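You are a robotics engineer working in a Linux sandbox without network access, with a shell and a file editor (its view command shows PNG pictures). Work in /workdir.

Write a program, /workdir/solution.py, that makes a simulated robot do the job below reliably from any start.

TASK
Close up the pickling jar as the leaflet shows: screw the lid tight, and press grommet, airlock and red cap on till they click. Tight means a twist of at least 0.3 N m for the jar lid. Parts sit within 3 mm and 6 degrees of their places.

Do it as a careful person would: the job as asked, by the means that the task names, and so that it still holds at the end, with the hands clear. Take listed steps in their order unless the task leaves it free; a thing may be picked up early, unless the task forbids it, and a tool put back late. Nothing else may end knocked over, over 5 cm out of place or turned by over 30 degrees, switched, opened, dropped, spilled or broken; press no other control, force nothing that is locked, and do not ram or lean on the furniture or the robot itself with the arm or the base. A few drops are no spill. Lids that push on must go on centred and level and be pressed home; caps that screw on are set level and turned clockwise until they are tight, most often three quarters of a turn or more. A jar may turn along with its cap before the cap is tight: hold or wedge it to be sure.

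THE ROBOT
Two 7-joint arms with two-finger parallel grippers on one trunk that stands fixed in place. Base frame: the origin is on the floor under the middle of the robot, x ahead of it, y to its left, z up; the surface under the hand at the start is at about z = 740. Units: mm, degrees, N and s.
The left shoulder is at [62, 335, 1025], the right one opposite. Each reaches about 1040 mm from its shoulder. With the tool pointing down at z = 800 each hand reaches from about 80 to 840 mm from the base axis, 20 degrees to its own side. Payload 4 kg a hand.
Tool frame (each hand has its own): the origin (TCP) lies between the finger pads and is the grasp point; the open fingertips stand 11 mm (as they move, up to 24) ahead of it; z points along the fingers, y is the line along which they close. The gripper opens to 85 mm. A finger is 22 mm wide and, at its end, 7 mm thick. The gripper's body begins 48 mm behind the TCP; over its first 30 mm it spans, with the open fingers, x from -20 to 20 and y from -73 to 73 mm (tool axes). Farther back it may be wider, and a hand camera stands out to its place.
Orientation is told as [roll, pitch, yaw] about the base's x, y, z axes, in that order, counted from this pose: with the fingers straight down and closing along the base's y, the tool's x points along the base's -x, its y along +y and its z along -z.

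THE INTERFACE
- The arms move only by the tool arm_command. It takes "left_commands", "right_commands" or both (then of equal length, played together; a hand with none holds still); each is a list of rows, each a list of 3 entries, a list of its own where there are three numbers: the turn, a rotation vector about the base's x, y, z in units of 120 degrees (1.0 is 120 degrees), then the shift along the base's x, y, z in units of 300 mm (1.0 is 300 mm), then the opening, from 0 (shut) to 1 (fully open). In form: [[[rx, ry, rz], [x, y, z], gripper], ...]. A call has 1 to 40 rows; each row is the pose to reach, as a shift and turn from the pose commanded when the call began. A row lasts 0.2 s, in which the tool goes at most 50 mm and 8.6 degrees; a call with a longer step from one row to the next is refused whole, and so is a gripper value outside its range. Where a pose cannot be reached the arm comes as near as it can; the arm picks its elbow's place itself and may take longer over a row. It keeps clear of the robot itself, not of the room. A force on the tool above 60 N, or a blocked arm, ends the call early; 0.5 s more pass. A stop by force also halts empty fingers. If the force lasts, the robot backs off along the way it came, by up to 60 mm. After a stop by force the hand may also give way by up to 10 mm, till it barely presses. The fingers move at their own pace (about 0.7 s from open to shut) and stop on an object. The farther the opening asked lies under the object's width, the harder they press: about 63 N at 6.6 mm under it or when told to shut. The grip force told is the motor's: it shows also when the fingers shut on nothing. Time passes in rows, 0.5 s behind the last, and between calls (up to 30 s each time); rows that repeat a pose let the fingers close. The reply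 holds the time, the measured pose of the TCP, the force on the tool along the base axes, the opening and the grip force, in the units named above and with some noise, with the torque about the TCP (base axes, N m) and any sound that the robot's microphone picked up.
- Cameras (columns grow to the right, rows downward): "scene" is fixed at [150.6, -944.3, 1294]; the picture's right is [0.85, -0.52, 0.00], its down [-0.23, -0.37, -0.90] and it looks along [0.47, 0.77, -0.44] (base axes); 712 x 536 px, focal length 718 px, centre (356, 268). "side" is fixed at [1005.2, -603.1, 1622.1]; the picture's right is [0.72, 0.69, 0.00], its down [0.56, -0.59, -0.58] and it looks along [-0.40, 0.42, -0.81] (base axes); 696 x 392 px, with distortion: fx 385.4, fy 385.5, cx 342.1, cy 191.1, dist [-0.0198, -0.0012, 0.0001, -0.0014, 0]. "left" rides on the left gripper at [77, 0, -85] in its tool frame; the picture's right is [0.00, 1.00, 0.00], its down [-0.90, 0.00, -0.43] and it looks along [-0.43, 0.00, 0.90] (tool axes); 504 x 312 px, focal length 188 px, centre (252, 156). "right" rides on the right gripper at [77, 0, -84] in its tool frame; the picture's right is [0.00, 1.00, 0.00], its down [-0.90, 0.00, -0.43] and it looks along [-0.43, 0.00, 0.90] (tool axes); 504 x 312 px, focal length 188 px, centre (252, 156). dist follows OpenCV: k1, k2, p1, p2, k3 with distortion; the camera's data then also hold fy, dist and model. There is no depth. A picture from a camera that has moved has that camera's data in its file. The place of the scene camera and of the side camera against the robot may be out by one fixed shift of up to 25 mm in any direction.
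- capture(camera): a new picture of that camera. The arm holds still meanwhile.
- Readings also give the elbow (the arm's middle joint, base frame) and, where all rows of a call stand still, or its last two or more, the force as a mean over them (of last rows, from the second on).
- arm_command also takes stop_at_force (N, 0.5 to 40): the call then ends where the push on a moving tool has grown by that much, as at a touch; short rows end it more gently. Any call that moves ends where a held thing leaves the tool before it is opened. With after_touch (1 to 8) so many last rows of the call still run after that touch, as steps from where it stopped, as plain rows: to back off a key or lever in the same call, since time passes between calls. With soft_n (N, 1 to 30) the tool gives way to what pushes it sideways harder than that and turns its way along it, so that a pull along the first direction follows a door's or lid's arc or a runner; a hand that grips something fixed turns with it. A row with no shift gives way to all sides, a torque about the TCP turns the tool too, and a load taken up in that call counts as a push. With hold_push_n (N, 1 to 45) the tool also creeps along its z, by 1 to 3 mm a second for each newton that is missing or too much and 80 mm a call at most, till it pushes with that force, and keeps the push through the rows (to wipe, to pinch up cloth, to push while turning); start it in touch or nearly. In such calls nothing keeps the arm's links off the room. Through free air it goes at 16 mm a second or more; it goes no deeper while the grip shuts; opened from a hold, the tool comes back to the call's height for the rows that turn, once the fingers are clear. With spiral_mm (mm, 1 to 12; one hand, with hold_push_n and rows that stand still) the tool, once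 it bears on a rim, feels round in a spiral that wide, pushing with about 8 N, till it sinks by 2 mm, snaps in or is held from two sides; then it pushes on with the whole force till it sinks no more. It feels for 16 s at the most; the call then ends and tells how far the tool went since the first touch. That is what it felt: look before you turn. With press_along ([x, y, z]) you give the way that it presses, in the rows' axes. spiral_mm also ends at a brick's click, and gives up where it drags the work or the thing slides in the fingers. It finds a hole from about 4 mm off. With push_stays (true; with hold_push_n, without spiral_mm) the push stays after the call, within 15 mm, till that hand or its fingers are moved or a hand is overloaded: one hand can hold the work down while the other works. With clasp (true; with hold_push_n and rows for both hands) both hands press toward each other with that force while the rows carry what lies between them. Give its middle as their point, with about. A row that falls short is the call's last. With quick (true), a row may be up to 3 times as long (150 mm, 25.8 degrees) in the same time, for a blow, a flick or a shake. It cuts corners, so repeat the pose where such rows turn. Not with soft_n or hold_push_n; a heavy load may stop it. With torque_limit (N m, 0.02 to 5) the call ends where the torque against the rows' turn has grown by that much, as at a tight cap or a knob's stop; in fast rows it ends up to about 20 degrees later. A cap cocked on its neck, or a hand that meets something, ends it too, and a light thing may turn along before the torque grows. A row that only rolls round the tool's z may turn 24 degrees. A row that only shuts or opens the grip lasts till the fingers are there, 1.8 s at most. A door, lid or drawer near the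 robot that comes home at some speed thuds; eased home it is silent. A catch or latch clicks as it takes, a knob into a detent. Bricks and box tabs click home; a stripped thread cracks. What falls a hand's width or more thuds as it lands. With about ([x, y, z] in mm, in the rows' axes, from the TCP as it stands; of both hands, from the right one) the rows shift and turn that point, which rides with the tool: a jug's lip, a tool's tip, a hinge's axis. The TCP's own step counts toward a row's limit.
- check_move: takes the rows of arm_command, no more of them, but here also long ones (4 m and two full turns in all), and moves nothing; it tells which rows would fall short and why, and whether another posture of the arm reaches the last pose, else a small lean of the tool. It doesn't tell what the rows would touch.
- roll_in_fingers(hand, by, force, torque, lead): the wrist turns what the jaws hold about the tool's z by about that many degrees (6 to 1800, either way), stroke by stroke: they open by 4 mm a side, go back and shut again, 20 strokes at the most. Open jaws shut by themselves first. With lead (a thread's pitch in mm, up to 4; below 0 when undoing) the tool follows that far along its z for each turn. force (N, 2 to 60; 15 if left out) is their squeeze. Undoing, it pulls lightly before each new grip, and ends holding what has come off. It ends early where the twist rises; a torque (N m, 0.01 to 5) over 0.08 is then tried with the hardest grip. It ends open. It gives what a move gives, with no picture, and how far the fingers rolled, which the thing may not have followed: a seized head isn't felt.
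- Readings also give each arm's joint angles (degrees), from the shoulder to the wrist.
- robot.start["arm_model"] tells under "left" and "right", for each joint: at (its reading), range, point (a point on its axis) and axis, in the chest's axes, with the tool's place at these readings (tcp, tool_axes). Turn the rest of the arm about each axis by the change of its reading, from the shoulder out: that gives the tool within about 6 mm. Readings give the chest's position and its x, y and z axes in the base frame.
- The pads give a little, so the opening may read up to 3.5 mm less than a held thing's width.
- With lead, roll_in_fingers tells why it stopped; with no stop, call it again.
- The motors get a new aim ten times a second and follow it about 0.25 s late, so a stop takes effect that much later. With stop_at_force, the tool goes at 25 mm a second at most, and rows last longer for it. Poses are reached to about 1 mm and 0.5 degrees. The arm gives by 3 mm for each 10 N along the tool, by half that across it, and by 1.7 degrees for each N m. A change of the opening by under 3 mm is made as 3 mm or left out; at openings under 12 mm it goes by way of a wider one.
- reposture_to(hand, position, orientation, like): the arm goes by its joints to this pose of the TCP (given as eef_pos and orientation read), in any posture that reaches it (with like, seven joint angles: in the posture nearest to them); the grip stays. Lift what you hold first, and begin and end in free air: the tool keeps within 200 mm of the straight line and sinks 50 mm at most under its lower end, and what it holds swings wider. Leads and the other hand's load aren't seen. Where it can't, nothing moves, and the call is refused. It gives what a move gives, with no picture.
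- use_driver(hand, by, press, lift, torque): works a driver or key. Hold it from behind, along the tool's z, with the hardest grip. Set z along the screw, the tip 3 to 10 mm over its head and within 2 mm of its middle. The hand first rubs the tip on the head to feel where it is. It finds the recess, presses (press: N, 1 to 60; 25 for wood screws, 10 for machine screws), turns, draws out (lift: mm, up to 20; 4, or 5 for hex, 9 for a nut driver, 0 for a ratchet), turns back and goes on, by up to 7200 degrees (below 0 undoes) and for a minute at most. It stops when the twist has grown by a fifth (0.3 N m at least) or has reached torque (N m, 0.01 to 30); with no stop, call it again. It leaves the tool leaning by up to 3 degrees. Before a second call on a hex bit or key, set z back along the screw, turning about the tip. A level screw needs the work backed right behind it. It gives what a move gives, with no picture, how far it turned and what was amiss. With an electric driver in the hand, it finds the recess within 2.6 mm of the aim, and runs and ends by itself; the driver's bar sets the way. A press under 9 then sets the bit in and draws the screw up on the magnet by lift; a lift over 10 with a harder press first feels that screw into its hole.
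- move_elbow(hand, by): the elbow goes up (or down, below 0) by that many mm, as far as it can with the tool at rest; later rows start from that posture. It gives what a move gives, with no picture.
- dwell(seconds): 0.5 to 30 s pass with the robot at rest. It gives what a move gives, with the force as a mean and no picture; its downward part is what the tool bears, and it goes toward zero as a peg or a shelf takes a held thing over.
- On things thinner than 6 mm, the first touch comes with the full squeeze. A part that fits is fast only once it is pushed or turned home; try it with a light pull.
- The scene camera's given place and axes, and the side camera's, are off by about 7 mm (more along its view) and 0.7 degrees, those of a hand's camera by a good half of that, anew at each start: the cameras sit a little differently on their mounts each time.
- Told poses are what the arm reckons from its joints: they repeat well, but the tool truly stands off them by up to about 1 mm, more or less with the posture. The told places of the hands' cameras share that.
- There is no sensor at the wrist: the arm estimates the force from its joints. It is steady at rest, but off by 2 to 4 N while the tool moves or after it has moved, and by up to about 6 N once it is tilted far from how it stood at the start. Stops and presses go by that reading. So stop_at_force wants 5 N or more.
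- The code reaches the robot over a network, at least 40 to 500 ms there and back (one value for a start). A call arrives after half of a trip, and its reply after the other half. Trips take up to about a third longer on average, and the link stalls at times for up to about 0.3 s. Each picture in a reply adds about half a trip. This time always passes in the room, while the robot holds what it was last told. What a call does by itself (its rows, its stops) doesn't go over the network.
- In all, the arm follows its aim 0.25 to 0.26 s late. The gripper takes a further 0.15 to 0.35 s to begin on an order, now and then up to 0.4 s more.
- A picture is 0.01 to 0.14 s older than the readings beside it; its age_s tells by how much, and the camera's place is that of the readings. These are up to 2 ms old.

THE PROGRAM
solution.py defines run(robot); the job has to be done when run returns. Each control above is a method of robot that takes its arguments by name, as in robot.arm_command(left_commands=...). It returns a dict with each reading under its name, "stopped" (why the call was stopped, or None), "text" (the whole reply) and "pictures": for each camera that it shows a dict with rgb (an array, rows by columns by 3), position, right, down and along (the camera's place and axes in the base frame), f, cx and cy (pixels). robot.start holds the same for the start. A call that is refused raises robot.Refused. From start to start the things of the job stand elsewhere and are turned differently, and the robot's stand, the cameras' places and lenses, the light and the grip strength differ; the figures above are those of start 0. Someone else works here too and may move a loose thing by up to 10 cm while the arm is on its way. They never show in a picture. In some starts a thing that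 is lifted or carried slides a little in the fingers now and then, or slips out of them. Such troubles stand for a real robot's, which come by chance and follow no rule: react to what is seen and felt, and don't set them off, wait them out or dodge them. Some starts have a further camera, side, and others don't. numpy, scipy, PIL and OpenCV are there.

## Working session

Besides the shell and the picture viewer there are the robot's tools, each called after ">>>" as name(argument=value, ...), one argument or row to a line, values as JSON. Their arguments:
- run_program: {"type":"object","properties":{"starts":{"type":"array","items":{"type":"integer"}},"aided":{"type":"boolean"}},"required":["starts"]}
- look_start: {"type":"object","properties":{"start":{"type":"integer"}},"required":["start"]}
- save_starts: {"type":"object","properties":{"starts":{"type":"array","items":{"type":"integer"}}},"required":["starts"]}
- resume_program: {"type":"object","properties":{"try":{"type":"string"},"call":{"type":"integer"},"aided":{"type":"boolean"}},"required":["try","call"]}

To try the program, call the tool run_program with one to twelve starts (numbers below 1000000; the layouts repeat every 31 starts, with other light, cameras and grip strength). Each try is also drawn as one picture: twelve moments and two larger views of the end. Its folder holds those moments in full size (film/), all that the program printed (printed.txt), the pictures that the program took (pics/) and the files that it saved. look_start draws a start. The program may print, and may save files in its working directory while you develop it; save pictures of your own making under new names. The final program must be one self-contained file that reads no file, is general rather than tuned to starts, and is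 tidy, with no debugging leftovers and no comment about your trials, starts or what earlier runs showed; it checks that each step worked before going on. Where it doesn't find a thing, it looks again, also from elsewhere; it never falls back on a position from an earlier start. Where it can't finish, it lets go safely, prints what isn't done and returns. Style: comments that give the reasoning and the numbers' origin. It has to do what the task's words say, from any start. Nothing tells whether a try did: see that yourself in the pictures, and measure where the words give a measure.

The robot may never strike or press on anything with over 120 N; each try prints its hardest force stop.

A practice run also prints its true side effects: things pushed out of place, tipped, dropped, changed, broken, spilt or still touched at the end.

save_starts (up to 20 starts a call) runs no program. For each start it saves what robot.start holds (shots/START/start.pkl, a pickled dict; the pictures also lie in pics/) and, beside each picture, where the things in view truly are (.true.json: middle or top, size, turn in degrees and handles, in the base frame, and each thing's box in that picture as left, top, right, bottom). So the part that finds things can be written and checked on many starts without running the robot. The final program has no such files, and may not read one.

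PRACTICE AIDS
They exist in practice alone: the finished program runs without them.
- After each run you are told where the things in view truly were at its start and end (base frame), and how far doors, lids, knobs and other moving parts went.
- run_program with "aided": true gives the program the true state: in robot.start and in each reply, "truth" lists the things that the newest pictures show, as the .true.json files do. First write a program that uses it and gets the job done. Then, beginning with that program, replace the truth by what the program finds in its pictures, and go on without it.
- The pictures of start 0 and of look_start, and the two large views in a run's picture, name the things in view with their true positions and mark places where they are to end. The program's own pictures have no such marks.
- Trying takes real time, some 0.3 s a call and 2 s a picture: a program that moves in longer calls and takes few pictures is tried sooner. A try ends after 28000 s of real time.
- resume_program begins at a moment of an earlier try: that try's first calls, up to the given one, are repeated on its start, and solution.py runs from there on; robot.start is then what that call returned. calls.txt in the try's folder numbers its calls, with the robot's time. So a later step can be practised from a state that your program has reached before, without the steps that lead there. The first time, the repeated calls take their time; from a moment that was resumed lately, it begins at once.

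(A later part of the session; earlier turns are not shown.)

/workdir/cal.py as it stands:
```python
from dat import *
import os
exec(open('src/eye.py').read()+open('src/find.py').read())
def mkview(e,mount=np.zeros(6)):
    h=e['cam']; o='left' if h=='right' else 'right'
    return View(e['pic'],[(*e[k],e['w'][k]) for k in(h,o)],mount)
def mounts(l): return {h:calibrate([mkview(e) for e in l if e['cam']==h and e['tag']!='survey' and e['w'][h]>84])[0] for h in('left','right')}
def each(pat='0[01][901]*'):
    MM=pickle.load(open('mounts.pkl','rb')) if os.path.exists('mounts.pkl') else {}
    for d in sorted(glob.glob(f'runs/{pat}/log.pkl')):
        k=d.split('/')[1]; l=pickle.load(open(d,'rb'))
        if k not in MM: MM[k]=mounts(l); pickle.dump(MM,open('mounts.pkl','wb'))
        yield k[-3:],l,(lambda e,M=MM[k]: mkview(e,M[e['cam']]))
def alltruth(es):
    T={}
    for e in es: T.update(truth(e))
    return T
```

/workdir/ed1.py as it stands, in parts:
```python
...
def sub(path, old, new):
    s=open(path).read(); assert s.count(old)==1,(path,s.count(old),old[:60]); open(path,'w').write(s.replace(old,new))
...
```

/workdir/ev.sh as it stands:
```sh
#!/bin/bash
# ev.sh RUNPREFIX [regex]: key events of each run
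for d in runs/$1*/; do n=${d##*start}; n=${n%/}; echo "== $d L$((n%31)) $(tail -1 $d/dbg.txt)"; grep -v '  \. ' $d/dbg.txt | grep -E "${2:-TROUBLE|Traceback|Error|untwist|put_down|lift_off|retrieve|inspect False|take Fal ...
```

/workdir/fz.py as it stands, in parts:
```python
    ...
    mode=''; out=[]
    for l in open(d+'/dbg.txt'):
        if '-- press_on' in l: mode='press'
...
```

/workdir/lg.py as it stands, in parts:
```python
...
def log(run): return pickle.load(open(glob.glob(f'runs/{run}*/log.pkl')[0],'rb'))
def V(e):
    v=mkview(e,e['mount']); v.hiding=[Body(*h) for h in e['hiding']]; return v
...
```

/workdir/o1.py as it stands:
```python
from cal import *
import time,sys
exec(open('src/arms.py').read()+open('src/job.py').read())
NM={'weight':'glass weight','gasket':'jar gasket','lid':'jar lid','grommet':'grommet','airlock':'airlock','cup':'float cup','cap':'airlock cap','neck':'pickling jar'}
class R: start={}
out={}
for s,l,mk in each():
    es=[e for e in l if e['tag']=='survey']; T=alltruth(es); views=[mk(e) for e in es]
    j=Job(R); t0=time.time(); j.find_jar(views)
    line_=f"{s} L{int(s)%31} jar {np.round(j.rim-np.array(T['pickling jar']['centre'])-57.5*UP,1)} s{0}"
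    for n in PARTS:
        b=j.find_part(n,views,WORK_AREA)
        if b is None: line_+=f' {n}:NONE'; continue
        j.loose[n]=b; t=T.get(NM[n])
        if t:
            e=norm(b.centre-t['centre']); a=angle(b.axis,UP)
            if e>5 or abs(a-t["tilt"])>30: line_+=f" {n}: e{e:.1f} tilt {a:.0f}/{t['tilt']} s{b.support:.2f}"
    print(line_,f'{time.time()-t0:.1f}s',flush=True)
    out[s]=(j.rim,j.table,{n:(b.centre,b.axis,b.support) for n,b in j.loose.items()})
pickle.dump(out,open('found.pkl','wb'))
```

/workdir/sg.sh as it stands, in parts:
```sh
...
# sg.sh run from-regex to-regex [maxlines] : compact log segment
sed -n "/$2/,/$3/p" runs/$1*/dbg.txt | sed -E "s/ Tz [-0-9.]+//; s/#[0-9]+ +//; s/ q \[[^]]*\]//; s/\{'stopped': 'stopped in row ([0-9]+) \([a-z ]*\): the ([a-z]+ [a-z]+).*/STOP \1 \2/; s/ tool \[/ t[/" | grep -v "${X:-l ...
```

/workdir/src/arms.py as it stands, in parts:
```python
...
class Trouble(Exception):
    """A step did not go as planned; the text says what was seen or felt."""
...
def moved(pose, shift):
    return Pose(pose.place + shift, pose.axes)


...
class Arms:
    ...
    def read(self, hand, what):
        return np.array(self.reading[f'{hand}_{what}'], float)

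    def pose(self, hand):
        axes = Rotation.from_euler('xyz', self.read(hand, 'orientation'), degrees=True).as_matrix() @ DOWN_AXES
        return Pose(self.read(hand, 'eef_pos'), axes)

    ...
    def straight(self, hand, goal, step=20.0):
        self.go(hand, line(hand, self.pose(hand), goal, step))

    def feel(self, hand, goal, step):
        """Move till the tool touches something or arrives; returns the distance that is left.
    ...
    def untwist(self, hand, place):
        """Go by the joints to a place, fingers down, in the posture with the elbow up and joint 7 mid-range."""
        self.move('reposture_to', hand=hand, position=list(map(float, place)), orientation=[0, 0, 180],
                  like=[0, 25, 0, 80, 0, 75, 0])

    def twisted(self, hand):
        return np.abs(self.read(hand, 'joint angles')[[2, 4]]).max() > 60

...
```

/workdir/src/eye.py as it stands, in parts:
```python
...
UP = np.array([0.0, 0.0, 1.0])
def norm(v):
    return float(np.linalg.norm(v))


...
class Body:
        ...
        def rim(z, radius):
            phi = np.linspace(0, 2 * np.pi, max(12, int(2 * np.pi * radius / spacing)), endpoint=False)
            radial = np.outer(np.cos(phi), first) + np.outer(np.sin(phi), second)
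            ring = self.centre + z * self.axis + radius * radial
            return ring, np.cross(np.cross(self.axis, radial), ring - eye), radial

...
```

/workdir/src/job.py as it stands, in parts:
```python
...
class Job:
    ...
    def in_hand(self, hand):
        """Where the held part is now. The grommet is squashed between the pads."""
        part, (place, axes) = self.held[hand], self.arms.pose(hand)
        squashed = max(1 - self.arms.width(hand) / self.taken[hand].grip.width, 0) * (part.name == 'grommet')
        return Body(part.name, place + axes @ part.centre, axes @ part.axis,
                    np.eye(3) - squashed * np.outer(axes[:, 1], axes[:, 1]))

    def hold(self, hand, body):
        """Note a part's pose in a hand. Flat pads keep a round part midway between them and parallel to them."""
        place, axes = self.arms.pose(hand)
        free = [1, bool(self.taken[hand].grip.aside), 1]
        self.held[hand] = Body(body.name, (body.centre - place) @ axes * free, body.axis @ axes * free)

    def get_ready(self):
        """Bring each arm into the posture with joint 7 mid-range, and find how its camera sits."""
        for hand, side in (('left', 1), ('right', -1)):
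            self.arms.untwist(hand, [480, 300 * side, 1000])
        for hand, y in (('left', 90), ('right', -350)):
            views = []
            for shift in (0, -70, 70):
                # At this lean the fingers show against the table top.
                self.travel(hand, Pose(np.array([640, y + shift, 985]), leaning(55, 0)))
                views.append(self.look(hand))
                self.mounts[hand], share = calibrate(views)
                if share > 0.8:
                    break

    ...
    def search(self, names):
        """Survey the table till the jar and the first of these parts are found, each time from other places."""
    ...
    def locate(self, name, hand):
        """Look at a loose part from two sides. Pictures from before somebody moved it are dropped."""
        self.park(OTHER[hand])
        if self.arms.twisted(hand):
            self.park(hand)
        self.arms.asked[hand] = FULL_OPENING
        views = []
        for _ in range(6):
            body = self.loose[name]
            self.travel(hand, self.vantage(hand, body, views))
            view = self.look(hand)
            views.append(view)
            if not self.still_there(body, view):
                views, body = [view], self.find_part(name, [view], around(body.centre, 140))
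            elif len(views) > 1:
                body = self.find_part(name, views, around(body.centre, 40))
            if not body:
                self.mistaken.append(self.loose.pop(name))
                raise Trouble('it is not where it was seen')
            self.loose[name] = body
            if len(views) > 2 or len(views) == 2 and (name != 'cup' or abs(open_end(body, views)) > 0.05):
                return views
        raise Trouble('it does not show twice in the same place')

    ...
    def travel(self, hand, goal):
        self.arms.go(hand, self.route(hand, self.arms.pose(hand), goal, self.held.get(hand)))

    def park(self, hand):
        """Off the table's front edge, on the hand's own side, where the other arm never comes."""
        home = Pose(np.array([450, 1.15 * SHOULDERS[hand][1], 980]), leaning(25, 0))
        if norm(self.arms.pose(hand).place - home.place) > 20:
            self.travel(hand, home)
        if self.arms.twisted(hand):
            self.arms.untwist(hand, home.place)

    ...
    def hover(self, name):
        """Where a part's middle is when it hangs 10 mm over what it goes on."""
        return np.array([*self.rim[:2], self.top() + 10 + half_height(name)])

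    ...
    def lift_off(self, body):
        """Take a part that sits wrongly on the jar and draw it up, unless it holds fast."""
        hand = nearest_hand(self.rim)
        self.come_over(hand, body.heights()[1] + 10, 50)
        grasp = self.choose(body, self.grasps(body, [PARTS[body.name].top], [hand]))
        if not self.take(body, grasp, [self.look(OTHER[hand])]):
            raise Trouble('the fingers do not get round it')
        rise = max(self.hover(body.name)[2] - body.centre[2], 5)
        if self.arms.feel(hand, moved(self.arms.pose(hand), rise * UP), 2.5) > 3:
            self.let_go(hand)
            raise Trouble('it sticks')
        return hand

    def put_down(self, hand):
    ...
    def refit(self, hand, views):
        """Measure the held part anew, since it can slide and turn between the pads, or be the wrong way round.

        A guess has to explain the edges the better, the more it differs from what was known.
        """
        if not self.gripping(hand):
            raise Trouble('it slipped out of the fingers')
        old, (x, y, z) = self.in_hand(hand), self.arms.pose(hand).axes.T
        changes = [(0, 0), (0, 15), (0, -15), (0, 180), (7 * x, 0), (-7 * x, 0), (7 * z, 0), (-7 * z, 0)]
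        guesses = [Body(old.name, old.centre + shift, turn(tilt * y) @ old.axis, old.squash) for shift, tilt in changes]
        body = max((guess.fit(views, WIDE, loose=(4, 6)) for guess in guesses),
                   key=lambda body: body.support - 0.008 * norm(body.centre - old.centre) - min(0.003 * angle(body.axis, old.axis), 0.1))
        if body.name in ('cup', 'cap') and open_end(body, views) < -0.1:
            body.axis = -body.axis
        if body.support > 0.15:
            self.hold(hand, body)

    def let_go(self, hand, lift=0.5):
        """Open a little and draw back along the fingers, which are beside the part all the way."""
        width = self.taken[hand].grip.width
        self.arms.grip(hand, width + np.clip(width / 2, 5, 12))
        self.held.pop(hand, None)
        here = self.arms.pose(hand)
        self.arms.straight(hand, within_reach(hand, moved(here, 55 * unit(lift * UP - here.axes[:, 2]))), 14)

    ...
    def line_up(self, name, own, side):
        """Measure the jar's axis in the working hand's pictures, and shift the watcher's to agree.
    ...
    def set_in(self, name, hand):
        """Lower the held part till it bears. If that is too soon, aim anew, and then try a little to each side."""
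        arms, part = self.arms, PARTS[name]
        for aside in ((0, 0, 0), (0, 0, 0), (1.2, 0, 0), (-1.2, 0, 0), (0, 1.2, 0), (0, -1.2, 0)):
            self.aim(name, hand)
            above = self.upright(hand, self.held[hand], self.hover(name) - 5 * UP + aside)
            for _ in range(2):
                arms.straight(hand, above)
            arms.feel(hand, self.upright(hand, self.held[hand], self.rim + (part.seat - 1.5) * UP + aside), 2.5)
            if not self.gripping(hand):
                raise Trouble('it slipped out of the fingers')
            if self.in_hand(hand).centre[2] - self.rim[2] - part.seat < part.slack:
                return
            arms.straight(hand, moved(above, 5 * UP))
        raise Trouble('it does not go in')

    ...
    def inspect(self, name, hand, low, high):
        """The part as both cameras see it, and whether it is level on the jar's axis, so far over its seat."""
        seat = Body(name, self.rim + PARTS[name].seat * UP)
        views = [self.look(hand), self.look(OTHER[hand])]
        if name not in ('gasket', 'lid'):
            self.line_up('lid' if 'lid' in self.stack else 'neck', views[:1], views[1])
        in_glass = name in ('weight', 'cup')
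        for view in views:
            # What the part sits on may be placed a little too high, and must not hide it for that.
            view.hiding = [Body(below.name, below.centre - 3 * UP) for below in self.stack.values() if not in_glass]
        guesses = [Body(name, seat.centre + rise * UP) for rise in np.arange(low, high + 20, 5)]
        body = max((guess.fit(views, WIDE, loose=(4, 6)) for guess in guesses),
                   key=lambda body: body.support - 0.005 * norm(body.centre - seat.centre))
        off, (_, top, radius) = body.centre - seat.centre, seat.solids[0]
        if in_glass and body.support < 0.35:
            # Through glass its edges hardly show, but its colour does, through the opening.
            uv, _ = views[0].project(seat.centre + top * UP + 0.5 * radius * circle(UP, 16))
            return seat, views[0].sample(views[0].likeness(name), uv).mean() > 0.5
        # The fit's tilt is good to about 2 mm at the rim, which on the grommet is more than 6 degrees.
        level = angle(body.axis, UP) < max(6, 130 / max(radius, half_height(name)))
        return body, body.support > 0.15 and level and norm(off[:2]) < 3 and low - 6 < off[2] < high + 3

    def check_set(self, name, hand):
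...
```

```bash
cd /workdir; grep -A22 "401s #202 -- survey" runs/018_start2037/dbg.txt | sed -E "s/ Tz [-0-9.]+//; s/ F \[[^]]*\]//" | cut -c1-170; echo; grep -c untwist runs/01[6-8]*/dbg.txt | tr '\n' ' ' | sed 's#runs/##g; s#/dbg.txt##g'; echo; grep -B14 "385s #194" runs/018_start2037/dbg.txt | grep '\. l' | sed -E "s/ Tz [-0-9.]+//; s/ F \[[^]]*\]//" | cut -c1-170;  grep '\. l' runs/018_start2037/dbg.txt | awk '{t=$1+0; if (t>150 && t<386) print}' | sed -E "s/ Tz [-0-9.]+//; s/ F \[[^]]*\]//" | cut -c1-170
```

```text
401s #202 -- survey
405s #203   . r 10 [659.7,-240.3,985.0] [-0.2,15.1,179.9] w 50.3 0.0 q [1,34,-15,74,14,58,-18] 
408s #205   . r 11 [660.1,-460.0,985.5] [-0.2,15.0,180.0] w 50.3 0.0 q [-24,35,-18,72,9,59,7] 
411s #207   . r 11 [450.3,-385.4,979.8] [0.2,24.8,179.7] w 50.3 0.1 q [-36,2,-25,124,-7,30,16] 
417s #208   . l 23 [659.8,-19.7,984.9] [-0.2,15.2,179.7] w 85.1 0.0 q [15,63,-77,45,-105,-92,123] 
420s #210   . l 11 [659.5,199.2,984.9] [0.1,15.0,-179.7] w 85.1 0.0 q [-18,59,-86,71,-108,-87,126] 
424s #212   . l 13 [450.4,385.4,980.2] [0.0,25.0,180.0] w 85.1 0.0 q [-70,55,-113,123,-109,-75,118] 
432s #213   . l 0 [449.8,385.8,979.9] [0.1,-0.1,179.9] w 85.1 0.1 q [-20,16,-15,101,5,64,4] 
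432s #213 -- untwist left
432s #213 found neck [699.1,-100.6,844.5] tilt 0.0 sup 0.00 ERR [-0.9,-0.6,1.5] ttilt 0
432s #213 found grommet [602.1,-205.9,749.4] tilt 168.8 sup 0.57 ERR [-0.9,-0.9,1.4] ttilt 180
438s #214   . r 10 [572.7,-346.3,832.8] [-0.1,10.1,-166.3] w 85.1 0.0 q [-17,38,-20,100,16,35,3] 
441s #216   . r 12 [512.2,-93.8,833.0] [-0.1,10.1,-166.3] w 85.1 0.0 q [22,36,-11,102,17,34,-30] 
441s #217 located right 2 grommet [602.0,-205.1,747.8] tilt 169.2 sup 0.53 ERR [-1.0,-0.1,-0.2] ttilt 180 
441s #218 grasp right cost 4.3 slant 10 lean 13 twist -11 open 30 w 16
446s #219   . r 9 [595.2,-219.5,822.5] [-10.4,7.1,-178.8] w 30.0 0.1 q [-7,43,-22,92,8,38,-12] 
447s #221   . r 2 [596.9,-215.5,813.0] [-9.0,6.7,-178.6] w 30.0 0.0 q [-5,44,-20,92,9,38,-14] 
450s #222   . r 8 [601.2,-209.8,773.5] [-9.2,7.0,-178.2] w 30.0 0.1 q [-4,48,-19,92,10,33,-14] 
451s #223   . r 1 [601.3,-209.7,774.5] [-9.2,7.0,-178.2] w 13.7 3.8 q [-4,48,-19,92,10,33,-14] 
451s #223 take True w 13.7 f 3.8 [-2.4,-0.0,27.0]
451s #223 -- hand_over
457s #224   . r 27 [590.7,-27.1,996.0] [-179.3,85.0,90.6] w 13.7 4.0 q [-35,103,-96,87,11,39,88] 
462s #225   . l 22 [589.8,75.5,1031.8] [0.1,40.2,90.2] w 85.1 0.1 q [-19,42,-48,74,-9,61,76] 

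016_start1024:7 016_start173:2 016_start181:1 016_start186:1 017_start190:2 017_start192:0 017_start193:2 017_start194:1 017_start196:2 017_start198:1 017_start199:1 017_start200:1 017_start201:4 018_start2031:4 018_start2032:3 018_start2034:5 018_start2037:4 018_start2039:5 018_start2040:2 018_start2042:4 018_start2043:5 018_start2044:5 
362s #181   . l 22 [644.9,-7.6,850.8] [-3.4,85.1,116.7] w 85.1 0.0 q [-33,111,-84,102,3,-11,109] 
385s #194   . l 22 [560.0,-19.5,985.2] [0.2,25.0,179.9] w 85.1 0.0 q [10,49,-70,80,-109,-78,97] 
154s #71   . l 9 [650.3,-57.7,905.4] [0.3,10.1,157.0] w 85.1 0.0 q [33,55,-4,46,5,70,-13] 
157s #73   . l 12 [678.4,171.1,832.6] [-0.3,24.8,156.7] w 85.1 0.0 q [6,43,-10,91,6,21,7] 
162s #76   . l 10 [735.5,56.3,834.4] [-2.7,30.0,133.9] w 52.5 0.0 q [6,54,-21,74,10,27,22] 
163s #78   . l 2 [739.3,52.9,826.9] [-2.7,30.5,133.9] w 52.5 0.0 q [6,55,-21,73,10,26,23] 
166s #79   . l 9 [755.1,40.0,791.1] [-3.2,30.5,133.6] w 52.5 0.0 q [9,60,-20,69,11,24,22] 
168s #80   . l 1 [755.8,39.5,791.7] [-3.2,30.5,133.6] w 38.1 42.4 q [9,60,-20,69,11,24,22] 
171s #81   . l 12 [655.4,-70.5,928.5] [0.1,40.2,145.7] w 38.1 41.8 q [31,39,-4,87,8,13,-6] 
179s #85   . l 7 [691.3,-94.9,911.7] [0.1,40.2,145.7] w 38.1 42.3 q [31,45,-4,78,8,17,-6] 
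181s #88   . l 2 [691.5,-95.0,907.3] [-0.4,40.8,145.4] w 38.1 42.7 q [32,46,-4,79,8,15,-6] 
182s #89   . l 2 [691.4,-94.8,905.6] [0.3,40.7,145.8] w 38.1 42.5 q [31,46,-4,79,8,15,-6] 
184s #90   . l 5 [691.4,-95.2,895.6] [-0.1,40.8,145.5] w 38.1 42.4 q [32,47,-4,80,8,13,-6] 
186s #91   . l 1 [691.4,-95.1,895.5] [-0.1,40.8,145.5] w 49.6 0.0 q [32,47,-4,80,8,13,-6] 
187s #92   . l 5 [670.5,-80.6,943.9] [-0.1,40.8,145.5] w 49.6 0.1 q [31,40,-4,83,8,17,-6] 
193s #95   . l 18 [449.2,384.9,980.3] [0.0,25.1,-179.8] w 49.6 0.1 q [-12,1,-0,125,-10,30,20] 
211s #99   . l 22 [646.1,-7.0,851.9] [1.3,84.7,121.4] w 85.1 0.0 q [-33,111,-84,102,-1,-12,112] 
323s #164   . l 22 [450.1,385.2,980.0] [0.3,25.1,-179.7] w 85.1 0.1 q [-25,2,-12,124,-10,30,20] 
362s #181   . l 22 [644.9,-7.6,850.8] [-3.4,85.1,116.7] w 85.1 0.0 q [-33,111,-84,102,3,-11,109] 
385s #194   . l 22 [560.0,-19.5,985.2] [0.2,25.0,179.9] w 85.1 0.0 q [10,49,-70,80,-109,-78,97] 
```

```bash
cd /workdir; cat > st1.py <<'EOF'
import glob,re,collections,numpy as np
I=collections.defaultdict(list);R=collections.defaultdict(list)
for f in sorted(glob.glob('runs/01[6-8]*/dbg.txt')):
    for l in open(f):
        m=re.search(r'inspect (\w+) (\w+) \[(.*?)\] tilt (\S+) sup (\S+) ERR \[(.*?)\] ttilt (\S+) off \[(.*?)\]',l)
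        if m:
            err=np.array(eval(m[6]));off=np.array(eval(m[8]))
            if np.linalg.norm(err)<5: I[m[2]].append((np.hypot(*off[:2]),off[2],float(m[4]),float(m[5]),f[5:19],m[1],float(m[7])))
        m=re.search(r'refit (\d) (\w+) \[(.*?)\] tilt (\S+) sup (\S+) ERR \[(.*?)\]',l)
        if m:
            err=np.array(eval(m[6]))
            R[m[2]].append((float(m[5]),np.linalg.norm(err),f[5:19]))
for n,v in I.items():
    a=np.array([x[:4] for x in v]); print(n,len(v),'lat',np.percentile(a[:,0],[50,90,100]).round(1),'z',np.percentile(a[:,1],[0,50,100]).round(1),'tilt',np.percentile(a[:,2],[50,90,100]).round(1),'sup',np.percentile(a[:,3],[0,10,50]).round(2), 'false',[(x[4],round(x[0],1),x[1],x[2],x[3]) for x in v if x[5]=='False'][:8])
for n,v in R.items():
    g=np.array([x[0] for x in v if x[1]<4]); b=[x for x in v if x[1]>=4 and '2044' not in x[2]]
    print(n,len(g),np.percentile(g,[0,2,10,50]).round(2),'bad',[(x[0],round(x[1],1),x[2]) for x in b][:10])
EOF
python st1.py
```

```text
Traceback (most recent call last):
  File "/workdir/st1.py", line 12, in <module>
    R[m[2]].append((float(m[5]),np.linalg.norm(err),f[5:19]))
                    ~~~~~^^^^^^
ValueError: could not convert string to float: '0.49/232'
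```

```bash
cd /workdir; sed -i "s/sup (\\\\S+) ERR \\\\\[(.\*?)\\\\\]',l)/sup ([0-9.]+)\\\\S* ERR \\\\[(.*?)\\\\]',l)/; s/float(m\[5\])/float(m[5].split('\/')[0])/g" st1.py; python st1.py
```

```text
neck 28 lat [0. 0. 0.] z [0.5 0.5 0.5] tilt [0. 0. 0.] sup [0.34 0.38 0.44] false [('016_start173/d', np.float64(0.0), np.float64(0.5), 0.0, 0.46), ('018_start2031/', np.float64(0.0), np.float64(0.5), 0.0, 0.38), ('018_start2043/', np.float64(0.0), np.float64(0.5), 0.0, 0.43), ('018_start2043/', np.float64(0.0), np.float64(0.5), 0.0, 0.42), ('018_start2043/', np.float64(0.0), np.float64(0.5), 0.0, 0.43), ('018_start2043/', np.float64(0.0), np.float64(0.5), 0.0, 0.42), ('018_start2043/', np.float64(0.0), np.float64(0.5), 0.0, 0.41)]
gasket 20 lat [0.4 1.3 1.6] z [-2.5 -0.4  2.9] tilt [0.8 3.1 4.8] sup [0.49 0.56 0.6 ] false []
lid 129 lat [0.5 1.9 3.4] z [-77.5  -9.5   3.7] tilt [0.6 1.6 2.1] sup [0.37 0.45 0.63] false [('016_start1024/', np.float64(0.0), np.float64(-77.5), 0.0, 0.78), ('017_start190/d', np.float64(0.0), np.float64(-40.5), 0.0, 0.71), ('017_start201/d', np.float64(1.8), np.float64(-11.2), 2.0, 0.55), ('017_start201/d', np.float64(2.1), np.float64(-11.3), 1.9, 0.53), ('017_start201/d', np.float64(2.1), np.float64(-11.2), 2.0, 0.53), ('018_start2031/', np.float64(3.4), np.float64(-9.1), 1.9, 0.55), ('018_start2031/', np.float64(3.3), np.float64(-8.4), 1.4, 0.61), ('018_start2031/', np.float64(3.4), np.float64(-0.3), 1.6, 0.62)]
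grommet 19 lat [0.4 0.6 0.7] z [-0.4  0.3  0.8] tilt [1.9 2.3 2.6] sup [0.73 0.75 0.78] false []
cap 10 lat [0.3 0.6 0.8] z [1.  1.7 2.2] tilt [0.4 0.8 0.9] sup [0.63 0.67 0.73] false []
airlock 2 lat [1.3 1.3 1.3] z [1. 2. 3.] tilt [2.2 2.8 2.9] sup [0.19 0.2  0.22] false []
gasket 45 [0.45 0.49 0.51 0.61] bad []
cap 35 [0.4  0.4  0.44 0.56] bad []
weight 19 [0.26 0.28 0.34 0.42] bad [(0.49, np.float64(333.5), '016_start1024/')]
lid 41 [0.41 0.41 0.43 0.55] bad []
grommet 41 [0.49 0.56 0.62 0.69] bad []
airlock 38 [0.1  0.12 0.21 0.28] bad []
cup 36 [0.33 0.35 0.43 0.52] bad []
```

```bash
cd /workdir; for f in 014_start173 014_start178 015_start164 016_start173 017_start190 018_start2031; do echo == $f; grep -B7 -A1 -E "slipped" runs/$f/dbg.txt | tail -9 | grep -v line_up| sed -E "s/ Tz [-0-9.]+//; s/ F \[[^]]*\]//; s/ q \[[^]]*\]//; s/'stopped': 'stopped in//; s/; the commanded.*//" | cut -c1-150; done
```

```text
== 014_start173
217s #123   . r 12 [672.6,-96.1,919.7] [6.4,30.2,-176.7] w 72.8 0.0 
218s #125   . r 2 [676.2,-97.1,909.9] [6.0,30.5,-176.9] w 72.8 0.0 
221s #126   . r 8 [698.8,-99.4,876.6] [6.1,31.1,-177.0] w 72.8 0.0 
227s #127   . r 1 [698.5,-99.0,876.8] [6.0,31.1,-177.0] w 59.5 28.8 
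227s #127 take True w 59.5 f 28.8 [-2.9,0.0,20.9]
229s #128   . r 6 [698.2,-99.4,888.9] [6.1,31.1,-176.9] w 37.6 0.0 
232s #129   . r 12 [658.9,-121.1,912.2] [-0.1,10.2,-152.1] w 37.6 0.1 
232s #130 TROUBLE in refit it slipped out of the fingers 
233s #131   . r 1 [658.9,-121.1,912.2] [-0.1,10.2,-152.1] w 70.7 0.0 
== 014_start178
112s #56   . l 22 [645.6,-107.9,849.2] [0.1,85.0,120.1] w 85.3 0.1 
114s #57   . r 5 [693.4,-203.4,890.7] [0.1,29.5,-151.6] w 38.3 2.3 
114s #59 refit 2 gasket [699.5,-200.1,867.2] tilt 1.6 sup 0.56/215 ERR [-0.5,-0.1,-0.8] ttilt 1 tool [-5.5,-0.0,23.9] 31.1
115s #60   . r 2 [692.2,-204.5,888.2] [0.3,31.0,-152.0] w 38.3 3.0 
116s #61   . r 2 [692.3,-204.4,886.9] [-0.3,31.0,-152.4] w 38.3 3.3 
118s #62   . r 5 [693.3,-203.6,878.1] [0.5,31.3,-151.4] w 38.3 1.0 
118s #62 TROUBLE in set_in it slipped out of the fingers 
119s #63   . r 1 [693.4,-203.7,878.1] [0.5,31.1,-151.4] w 69.9 0.0 
== 015_start164
124s #55   . r 7 [695.9,-152.5,890.8] [0.1,20.8,-151.8] w 36.9 3.3 
124s #57 refit 2 gasket [700.3,-150.2,868.0] tilt 0.1 sup 0.61/215 ERR [0.3,-0.2,-1.0] ttilt 1 tool [-3.4,-0.0,23.1] 20.8
126s #58   . r 2 [696.0,-152.3,886.6] [0.1,20.8,-152.3] w 36.9 3.1 
127s #59   . r 2 [695.3,-152.1,886.3] [-0.2,20.8,-152.0] w 36.9 3.1 
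129s #60   . r 5 [695.8,-152.3,876.5] [-0.2,21.0,-152.0] w 39.3 0.0 { row 5 (right hand): the force on the tool changed by as much as was asked
130s #61   . r 2 [696.0,-152.4,876.5] [-0.2,20.7,-151.9] w 39.3 0.0 
130s #61 TROUBLE in set_in it slipped out of the fingers 
132s #62   . r 1 [695.6,-153.2,874.4] [0.3,20.6,-151.7] w 69.9 0.1 
== 016_start173
65s #26   . r 1 [556.7,-127.6,775.8] [-0.1,10.1,-150.1] w 16.0 28.4 
65s #26 take True w 16.0 f 28.4 [-3.0,-0.0,25.0]
68s #27   . r 10 [657.0,-122.8,916.8] [0.1,10.1,-152.1] w 0.0 22.6 { row 9 (right hand): the held thing left the tool
68s #27 HEARD thud
69s #28   . r 2 [657.6,-121.4,916.9] [0.1,10.1,-152.0] w 0.0 22.4 
74s #29   . l 22 [644.9,-7.9,851.2] [-1.7,85.0,118.4] w 85.1 0.1 
74s #31 TROUBLE in refit it slipped out of the fingers 
76s #32   . r 1 [657.6,-121.5,917.0] [0.1,10.1,-152.1] w 22.7 0.1 
== 017_start190
408s #184   . r 8 [705.4,-457.7,782.6] [15.6,-19.6,-42.3] w 47.6 0.9 
410s #185   . r 1 [705.8,-457.0,783.1] [15.7,-19.6,-42.7] w 32.9 33.1 
410s #185 take True w 32.9 f 33.1 [-8.5,-0.0,22.7]
414s #186   . r 26 [675.5,-300.8,868.2] [42.6,16.2,-86.9] w 0.0 26.5 { row 13 (right hand): the held thing left the tool
417s #187   . r 14 [643.5,-130.6,964.8] [-0.2,69.7,-152.3] w 0.0 26.2 
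422s #188   . l 22 [645.4,-7.5,893.8] [1.8,84.8,121.7] w 85.0 0.1 
422s #190 TROUBLE in refit it slipped out of the fingers 
425s #191   . r 1 [643.4,-130.7,964.8] [-0.1,69.7,-152.2] w 45.1 0.0 
== 018_start2031
945s #440   . r 8 [541.6,-174.6,787.8] [0.0,9.9,-165.1] w 35.3 0.2 
947s #441   . r 1 [541.2,-174.6,787.7] [0.0,9.9,-165.0] w 20.8 20.2 
947s #441 take True w 20.8 f 20.2 [-2.8,-0.0,31.6]
949s #442   . r 12 [611.3,-142.9,926.5] [0.2,10.3,-157.2] w 18.2 0.1 { row 7 (right hand): the held thing left the tool
951s #443   . r 6 [656.8,-122.0,1011.5] [0.2,9.9,-152.2] w 18.2 0.1 
956s #444   . l 22 [645.1,-6.2,902.5] [1.0,85.0,121.1] w 85.1 0.1 
956s #446 TROUBLE in refit it slipped out of the fingers 
959s #447   . r 1 [656.8,-122.0,1011.5] [0.2,9.9,-152.2] w 32.0 0.1 
```

```bash
cd /workdir; cat lg.py | head -60; ./ev.sh 018_start2039 'DROP|TROUBLE|found airl|located.*airl' 150
```

```text
from t1 import *
exec(open('src/arms.py').read()+open('src/job.py').read())
np.set_printoptions(suppress=True,precision=2,linewidth=200)
def log(run): return pickle.load(open(glob.glob(f'runs/{run}*/log.pkl')[0],'rb'))
def V(e):
    v=mkview(e,e['mount']); v.hiding=[Body(*h) for h in e['hiding']]; return v
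def B(b): return 'None' if b is None else f"{b.name} {b.centre.round(1)} ax {b.axis.round(2)} s{b.support:.2f}"
def crop(v,c,size=250,mm=110):
    uv,z=v.project(np.array(c,float)); s=max(int(mm*v.f/z),8)
    return cv2.resize(cv2.getRectSubPix(v.rgb[...,::-1].copy(),(s,s),tuple(map(float,uv))),(size,size),interpolation=cv2.INTER_CUBIC).clip(0,255).astype('u1')
def sel(l,s): return [e for e in l if any(c.startswith(s) for c in e['ctx'])]
== runs/018_start2039/ L24 900s #405 cpu 147
41s #16 found airlock [723.0,-272.2,763.8] tilt 89.8 sup 0.61 ERR [-1.0,-0.2,-0.2] ttilt 90
110s #51 -- DROP gasket [659.2,-120.7,884.3]
120s #57 TROUBLE in refit it slipped out of the fingers 
405s #216 located right 2 airlock [722.9,-259.1,761.4] tilt 67.1 sup 0.51 ERR [-1.1,-0.1,0.4] ttilt 67 
419s #223 -- DROP airlock [689.4,-192.5,871.2]
430s #229 TROUBLE in refit it slipped out of the fingers 
466s #246 found airlock [830.4,-582.5,768.2] tilt 106.1 sup 0.32 ERR [7.4,-387.5,-10.8] ttilt 136
480s #250 TROUBLE in locate it is not where it was seen 
570s #285 found airlock [831.6,-584.4,764.6] tilt 102.6 sup 0.31 ERR [8.6,-389.4,-14.4] ttilt 136
584s #289 TROUBLE in locate it is not where it was seen 
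669s #323 found airlock [830.7,-583.1,767.9] tilt 103.3 sup 0.33 ERR [7.7,-388.1,-11.1] ttilt 136
684s #327 TROUBLE in locate it is not where it was seen 
774s #362 found airlock [831.0,-583.4,767.4] tilt 103.7 sup 0.32 ERR [8.0,-388.4,-11.6] ttilt 136
788s #366 TROUBLE in locate it is not where it was seen 
876s #400 found airlock [830.5,-583.6,767.5] tilt 105.1 sup 0.31 ERR [7.5,-388.6,-11.5] ttilt 136
893s #404 TROUBLE in locate it is not where it was seen 
```

```bash
cd /workdir; cat lg.py | tail -n +9; cat t1.py | head -40; cat > z1.py <<'EOF'
from lg import *
l=log('018_start2039')
s=[e for e in l if 'survey' in ' '.join(e['ctx'])]
print(len(s))
ims=[]
for e in s[4:12]:
    v=V(e); ims.append(cv2.resize(v.rgb[...,::-1].astype('u1'),(504,312)))
cv2.imwrite('v/a.png',np.vstack([np.hstack(ims[i:i+2]) for i in (0,4)]))
EOF
python z1.py
```

```text
    uv,z=v.project(np.array(c,float)); s=max(int(mm*v.f/z),8)
    return cv2.resize(cv2.getRectSubPix(v.rgb[...,::-1].copy(),(s,s),tuple(map(float,uv))),(size,size),interpolation=cv2.INTER_CUBIC).clip(0,255).astype('u1')
def sel(l,s): return [e for e in l if any(c.startswith(s) for c in e['ctx'])]
from cal import *
NM={'weight':'glass weight','gasket':'jar gasket','lid':'jar lid','grommet':'grommet','airlock':'airlock','cup':'float cup','cap':'airlock cap','neck':'pickling jar'}
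def draw(v,b,size=180,hiding=(),zoom=None):
    uv,z=v.project(b.centre); s=zoom or (max(max(2*r for _,_,r in b.solids),max(h for _,h,_ in b.solids)*2)*1.15+18)*v.f/z
    s=max(8,min(int(s),400)); k=size/s
    im=cv2.resize(cv2.getRectSubPix(v.rgb[...,::-1].copy(),(s,s),tuple(map(float,uv))),(size,size),interpolation=cv2.INTER_CUBIC).clip(0,255).astype('u1')
    e=b.edges(v,2.5)
    if e:
        for p,o,m in zip(v.project(e[0])[0],e[2],e[3]):
            q=(p-uv)*k+size/2-.5; cv2.circle(im,tuple((q*16).astype(int)),12,(0,255,0) if abs(o)<.8 and m>.3 else (255,0,255),-1,cv2.LINE_AA,4)
    return im
def axes_for(tilt):
    if tilt<40: return [UP]
    if tilt>140: return [-UP]
    return [(np.cos(a),np.sin(a),0) for a in np.radians(np.arange(0,360,30))]
if __name__=='__main__':
  import time
  D=load(); ims=[]
  for k,l in list(D.items())[:8]:
    for n,N in NM.items():
        es=[e for e in l if e['tag'].endswith(N)] if n!='neck' else [l[1],l[-1]]
        t=truth(es[-1])[N]; c=np.array(t['centre'])
        if n=='neck': c[2]=842.5
        vs=[mkview(e) for e in es]; t0=time.time()
        b=max((Body(n,c,a).fit(vs) for a in axes_for(t['tilt'])),key=lambda b:b.support)
        print(k[-3:],n,np.round(b.centre-c,1),round(angle(b.axis,UP),1),t['tilt'],round(b.support,2),round(time.time()-t0,2)) if k[-1] in '45' else 0
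        ims+=[draw(v,b,120) for v in vs]
  grid(ims,16)
60
```

View /workdir/v/a.png

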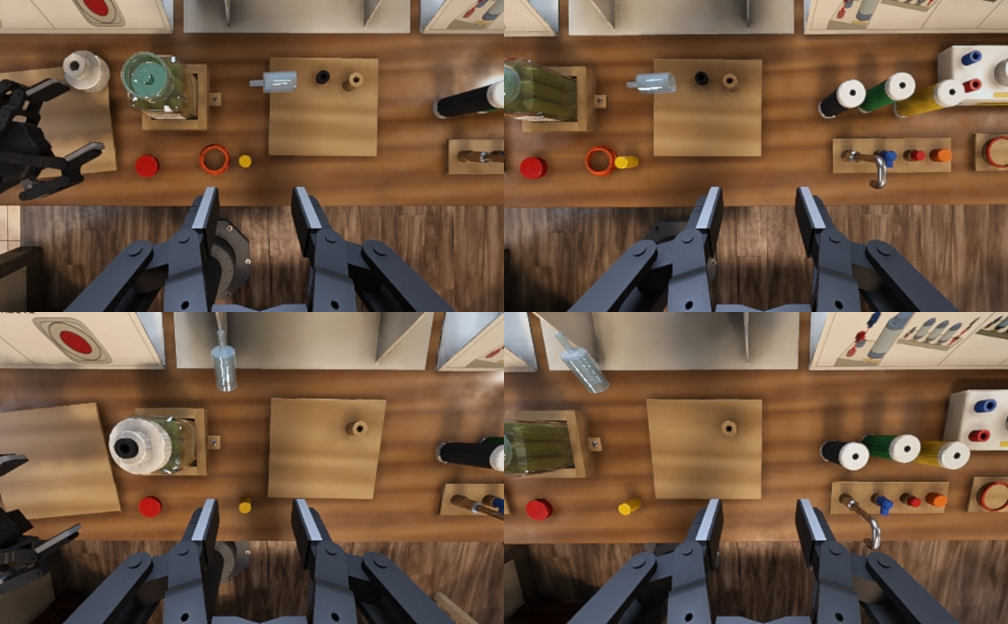

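```bash
cd /workdir; cp -r src src_v5; cat > z2.py <<'EOF'
from ed1 import *
J='src/job.py'
sub(J,'''        views = []
        for hand, stops in (('right', (-240, -460)), ('left', (-20, 200))):
''','''        views = []
        self.park('left')
        for hand, stops in (('right', (-240, -460)), ('left', (-20, 200))):
            self.park(hand)
''')
sub(J,'''        if self.arms.twisted(hand):
            self.arms.untwist(hand, home.place)
''','''        if self.arms.twisted(hand):
            try:
                self.arms.untwist(hand, home.place)
            except Trouble:
                # A way by the joints may hardly sink under its lower end, so there are more ways from higher up.
                self.travel(hand, moved(home, 120 * UP))
                self.arms.untwist(hand, home.place)
''')
sub(J,'''        rise = max(self.hover(body.name)[2] - body.centre[2], 5)
        if self.arms.feel(hand, moved(self.arms.pose(hand), rise * UP), 2.5) > 3:
            self.let_go(hand)
            raise Trouble('it sticks')
        return hand
''','''        self.draw_up(hand)
        return hand

    def draw_up(self, hand):
        """Lift the held part clear of the jar. One that holds fast is let go, or it would take the jar along."""
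        body = self.in_hand(hand)
        rise = max(self.hover(body.name)[2] - body.centre[2], 5)
        if self.arms.feel(hand, moved(self.arms.pose(hand), rise * UP), 2.5) > 3:
            self.let_go(hand)
            raise Trouble('it sticks')
''')
sub(J,'''        """Take a part that sits wrongly on the jar and draw it up, unless it holds fast."""''','''        """Take a part that sits wrongly on the jar; returns the hand."""''')
sub(J,'''            if self.in_hand(hand).centre[2] - self.rim[2] - part.seat < part.slack:
                return
            arms.straight(hand, moved(above, 5 * UP))
''','''            if arms.clicks >= self.clicks or self.in_hand(hand).centre[2] - self.rim[2] - part.seat < part.slack:
                return
            self.draw_up(hand)
''')
sub(J,'''        if body.support > 0.15:
            self.hold(hand, body)
''','''        if body.support < 0.05:
            raise Trouble('it does not show where the fingers took it')
        if body.support > 0.15:
            self.hold(hand, body)
''')
sub(J,'''        if name not in ('gasket', 'lid'):
            self.line_up('lid' if 'lid' in self.stack else 'neck', views[:1], views[1])
''','''        covering = name in ('gasket', 'lid')    # these hide what the pictures could be lined up by
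        if not covering:
            self.line_up('lid' if 'lid' in self.stack else 'neck', views[:1], views[1])
''')
sub(J,'''        return body, body.support > 0.15 and level and norm(off[:2]) < 3 and low - 6 < off[2] < high + 3
''','''        centred = norm(off[:2]) < (5 if covering else 3)
        return body, body.support > 0.15 and level and centred and low - 6 < off[2] < high + 3
''')
EOF
python z2.py; ./mk.sh dev; awk 'length>120' src/find.py src/arms.py src/job.py src/eye.py | wc -l; grep -n -A14 "===== lid" runs/017_start201/dbg.txt | grep -v '  \. ' | head -3;  grep -E "inspect.*lid|tight|TROUBLE" runs/017_start201/dbg.txt | cut -c1-170
```

```text
1657 solution.py
17
87:149s #79 ===== lid
91-161s #84 located right 2 lid [586.2,-99.6,756.1] tilt 0.4 sup 0.63 ERR [-0.8,-0.6,-0.9] ttilt 0 
92-161s #85 grasp right cost 2.2 slant 10 lean 10 twist 6 open 52 w 38
128s #73 TROUBLE in choose no grip on it can be reached 
188s #104 inspect True lid [699.3,-101.1,867.6] tilt 1.0 sup 0.45 ERR [-0.7,-1.1,-0.4] ttilt 0 off [-0.7,-0.6,-1.9]
194s #107 inspect True lid [701.5,-101.5,866.5] tilt 1.6 sup 0.54 ERR [1.5,-1.5,-1.5] ttilt 0 off [1.5,-1.0,-3.0]
268s #151 tight False idle 0.06
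286s #164 tight True idle 0.06
288s #168 inspect False lid [701.3,-101.7,858.3] tilt 2.0 sup 0.55 ERR [1.3,-1.7,-1.7] ttilt 0 off [1.3,-1.2,-11.2]
303s #173 inspect True lid [700.9,-99.6,858.9] tilt 1.1 sup 0.62 ERR [0.9,0.4,-1.1] ttilt 0 off [0.9,0.9,-10.6]
372s #204 inspect True lid [700.2,-98.4,867.0] tilt 1.1 sup 0.59 ERR [0.2,0.6,-1.0] ttilt 0 off [0.1,2.1,-2.4]
385s #209 inspect True lid [700.8,-100.2,866.4] tilt 1.6 sup 0.52 ERR [0.8,-1.2,-1.6] ttilt 0 off [0.8,0.3,-3.0]
460s #253 tight False idle -0.04
495s #280 tight True idle -0.04
498s #284 inspect False lid [701.6,-101.9,858.1] tilt 1.9 sup 0.53 ERR [1.6,-1.9,-1.9] ttilt 0 off [1.6,-1.4,-11.3]
512s #289 inspect True lid [700.9,-99.8,858.8] tilt 1.4 sup 0.63 ERR [0.9,0.2,-1.2] ttilt 0 off [0.9,0.7,-10.7]
582s #320 inspect True lid [700.9,-99.4,867.0] tilt 1.2 sup 0.60 ERR [0.9,0.6,-1.0] ttilt 0 off [0.9,1.1,-2.5]
594s #325 inspect True lid [701.8,-101.1,866.4] tilt 1.5 sup 0.52 ERR [1.8,-1.1,-1.6] ttilt 0 off [1.8,-0.6,-3.0]
648s #361 tight False idle -0.12
707s #400 tight False idle -0.03
728s #415 tight True idle -0.00
730s #419 inspect False lid [701.6,-101.9,858.2] tilt 2.0 sup 0.53 ERR [1.6,-1.9,-1.8] ttilt 0 off [1.6,-1.3,-11.2]
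744s #424 inspect True lid [701.1,-99.6,858.8] tilt 1.1 sup 0.62 ERR [1.1,0.4,-1.2] ttilt 0 off [1.1,0.9,-10.6]
831s #462 inspect True lid [700.7,-99.9,867.0] tilt 1.4 sup 0.60 ERR [0.7,0.1,-1.0] ttilt 0 off [0.7,0.6,-2.4]
844s #467 inspect True lid [701.6,-101.2,866.6] tilt 1.5 sup 0.54 ERR [1.6,-1.2,-1.4] ttilt 0 off [1.6,-0.7,-2.9]
900s #493 tight True idle 0.02
902s #497 inspect True lid [700.1,-100.0,858.9] tilt 1.3 sup 0.56 ERR [0.1,0.0,-1.1] ttilt 0 off [0.1,0.5,-10.5]
1018s #561 inspect True lid [699.5,-100.4,858.3] tilt 0.0 sup 0.43 ERR [-0.5,-0.4,-1.7] ttilt 0 off [0.0,0.0,-40.5]
1088s #604 inspect True lid [698.9,-101.1,859.8] tilt 0.0 sup 0.68 ERR [-1.1,-1.1,-0.2] ttilt 0 off [-0.0,0.0,-53.5]
```

```bash
cd /workdir; time python o1.py | grep ':' | cut -c1-200
```

```text
130 L6 jar [ 1.1  0.3 -2.3] s0 gasket: e7.4 tilt 175/0 s0.39 11.0s
142 L18 jar [ 0.4  1.4 -1.9] s0 grommet: e3.3 tilt 30/0 s0.57 5.6s
152 L28 jar [-0.8 -0.9  1.3] s0 weight: e5.6 tilt 3/0 s0.46 22.8s
real	3m18.776s
user	3m18.590s
sys	0m0.213s
```

```bash
cd /workdir; awk 'length>120 {print FILENAME":"FNR": "$0}' src/eye.py src/find.py src/arms.py src/job.py; cat ed1.py; python - <<'EOF'
import ast
src=''.join(open(f'src/{n}.py').read() for n in('eye','find','arms','job'))
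t=ast.parse(src)
print([n.name for n in ast.walk(t) if isinstance(n,(ast.FunctionDef,ast.ClassDef)) and not ast.get_docstring(n) and n.end_lineno-n.lineno>3])
EOF
python -m pyflakes solution.py 2>&1 | head
```

```text
src/find.py:74:     axes = [UP, -UP] + [turn(azimuth * UP) @ turn([0, tilt, 0]) @ UP for tilt in range(30, 180, 30) for azimuth in range(0, 360, 30)]
src/find.py:113:     _, body = max(fits(peaks, lambda spot: resting(name, spot, views, floor)), key=lambda pair: pair[0], default=(0, None))
src/find.py:116:         peaks = [peak for height in range(15, 120, 12) for peak in spots(name, views, floor, area, (0, radius, radius + 14, height))]
src/arms.py:125:                 poses = poses[1 + np.argmin([norm(pose.place - start.place) / 5 + norm(turn_between(start.axes, pose.axes))
src/arms.py:158:         return self.follow(hand, [Pose(here.place + share * shift, turn(share * twist) @ here.axes) for share in shares])
src/job.py:138:             return np.min([self.clearance(points, name), *(body.distance(points) for body in self.mistaken if body.name == name)], axis=0)
src/job.py:165:                 cost += 3 * max(15 - self.clearance(np.linspace(body.centre + 0.15 * (eye - body.centre), eye, 20), body.name).min(), 0)
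src/job.py:202:         return again.support > 0.5 * body.support and norm(np.cross(again.centre - body.centre, unit(body.centre - view.place))) < 5
src/job.py:224:                                                 - pull * toward(heading(end.place - SHOULDERS[hand])))) for end in (start, goal)]
src/job.py:316:                         found += [Grasp(cost + strain, hand, grip, slant, side, opening, pose) for hand, strain in costs.items()]
src/job.py:376:             if between_pads(body, grasp.grip, arms.pose(hand)) < min(0.5 * between_pads(body, grasp.grip, grasp.pose), 5):
src/job.py:418:             grasps = sorted((other._replace(cost=other.cost + 15 * (abs(other.pose.axes[:, 1] @ grasp.pose.axes[:, 1]) > 0.87))
src/job.py:454:             room = min(self.clearance(np.vstack([body.skin(), *placed(points, [pose])])).min(), spot[0] - TABLE_EDGE, 30)
src/job.py:484:         grasp = self.choose(body, self.grasps(body, [grip], [taker], lambda pose: abs(pose.axes[:, 1] @ closing) < 0.15))
src/job.py:503:                    key=lambda body: body.support - 0.008 * norm(body.centre - old.centre) - min(0.003 * angle(body.axis, old.axis), 0.1))
src/job.py:644:                 rows = [Pose(pose.place - LID_PITCH * a / 360 * UP, turn(-a * UP) @ pose.axes) for a in sense * np.arange(10, 271, 10)]
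src/job.py:652:                 arms.go(hand, [Pose(here.place, here.axes @ turn(-a * UP)) for a in sense * np.linspace(0, gone, 15)[1:]])
import re
def sub(path, old, new):
    s=open(path).read(); assert s.count(old)==1,(path,s.count(old),old[:60]); open(path,'w').write(s.replace(old,new))
def func(path, name, new, indent='    '):
    s=open(path).read()
    m=re.search(r'^%s(@staticmethod\n%s)?def %s\(.*?(?=^\n*(?:%s(?:def |@|# ---)|def |class |[A-Z_]+ = )|\Z)'%(indent,indent,name,indent),s,re.S|re.M); assert m,name
    open(path,'w').write(s[:m.start()]+new.strip('\n')+'\n'+s[m.end():] if new else s[:m.start()]+s[m.end():].lstrip('\n'))
['Job', 'run', 'shows', 'outline', 'fits', '__init__', 'look', 'find_part', 'find_jar', 'close_on', 'empty_hands', 'put_on', 'click_home', 'stand_clear', 'rim']
python3.13: No module named pyflakes
```

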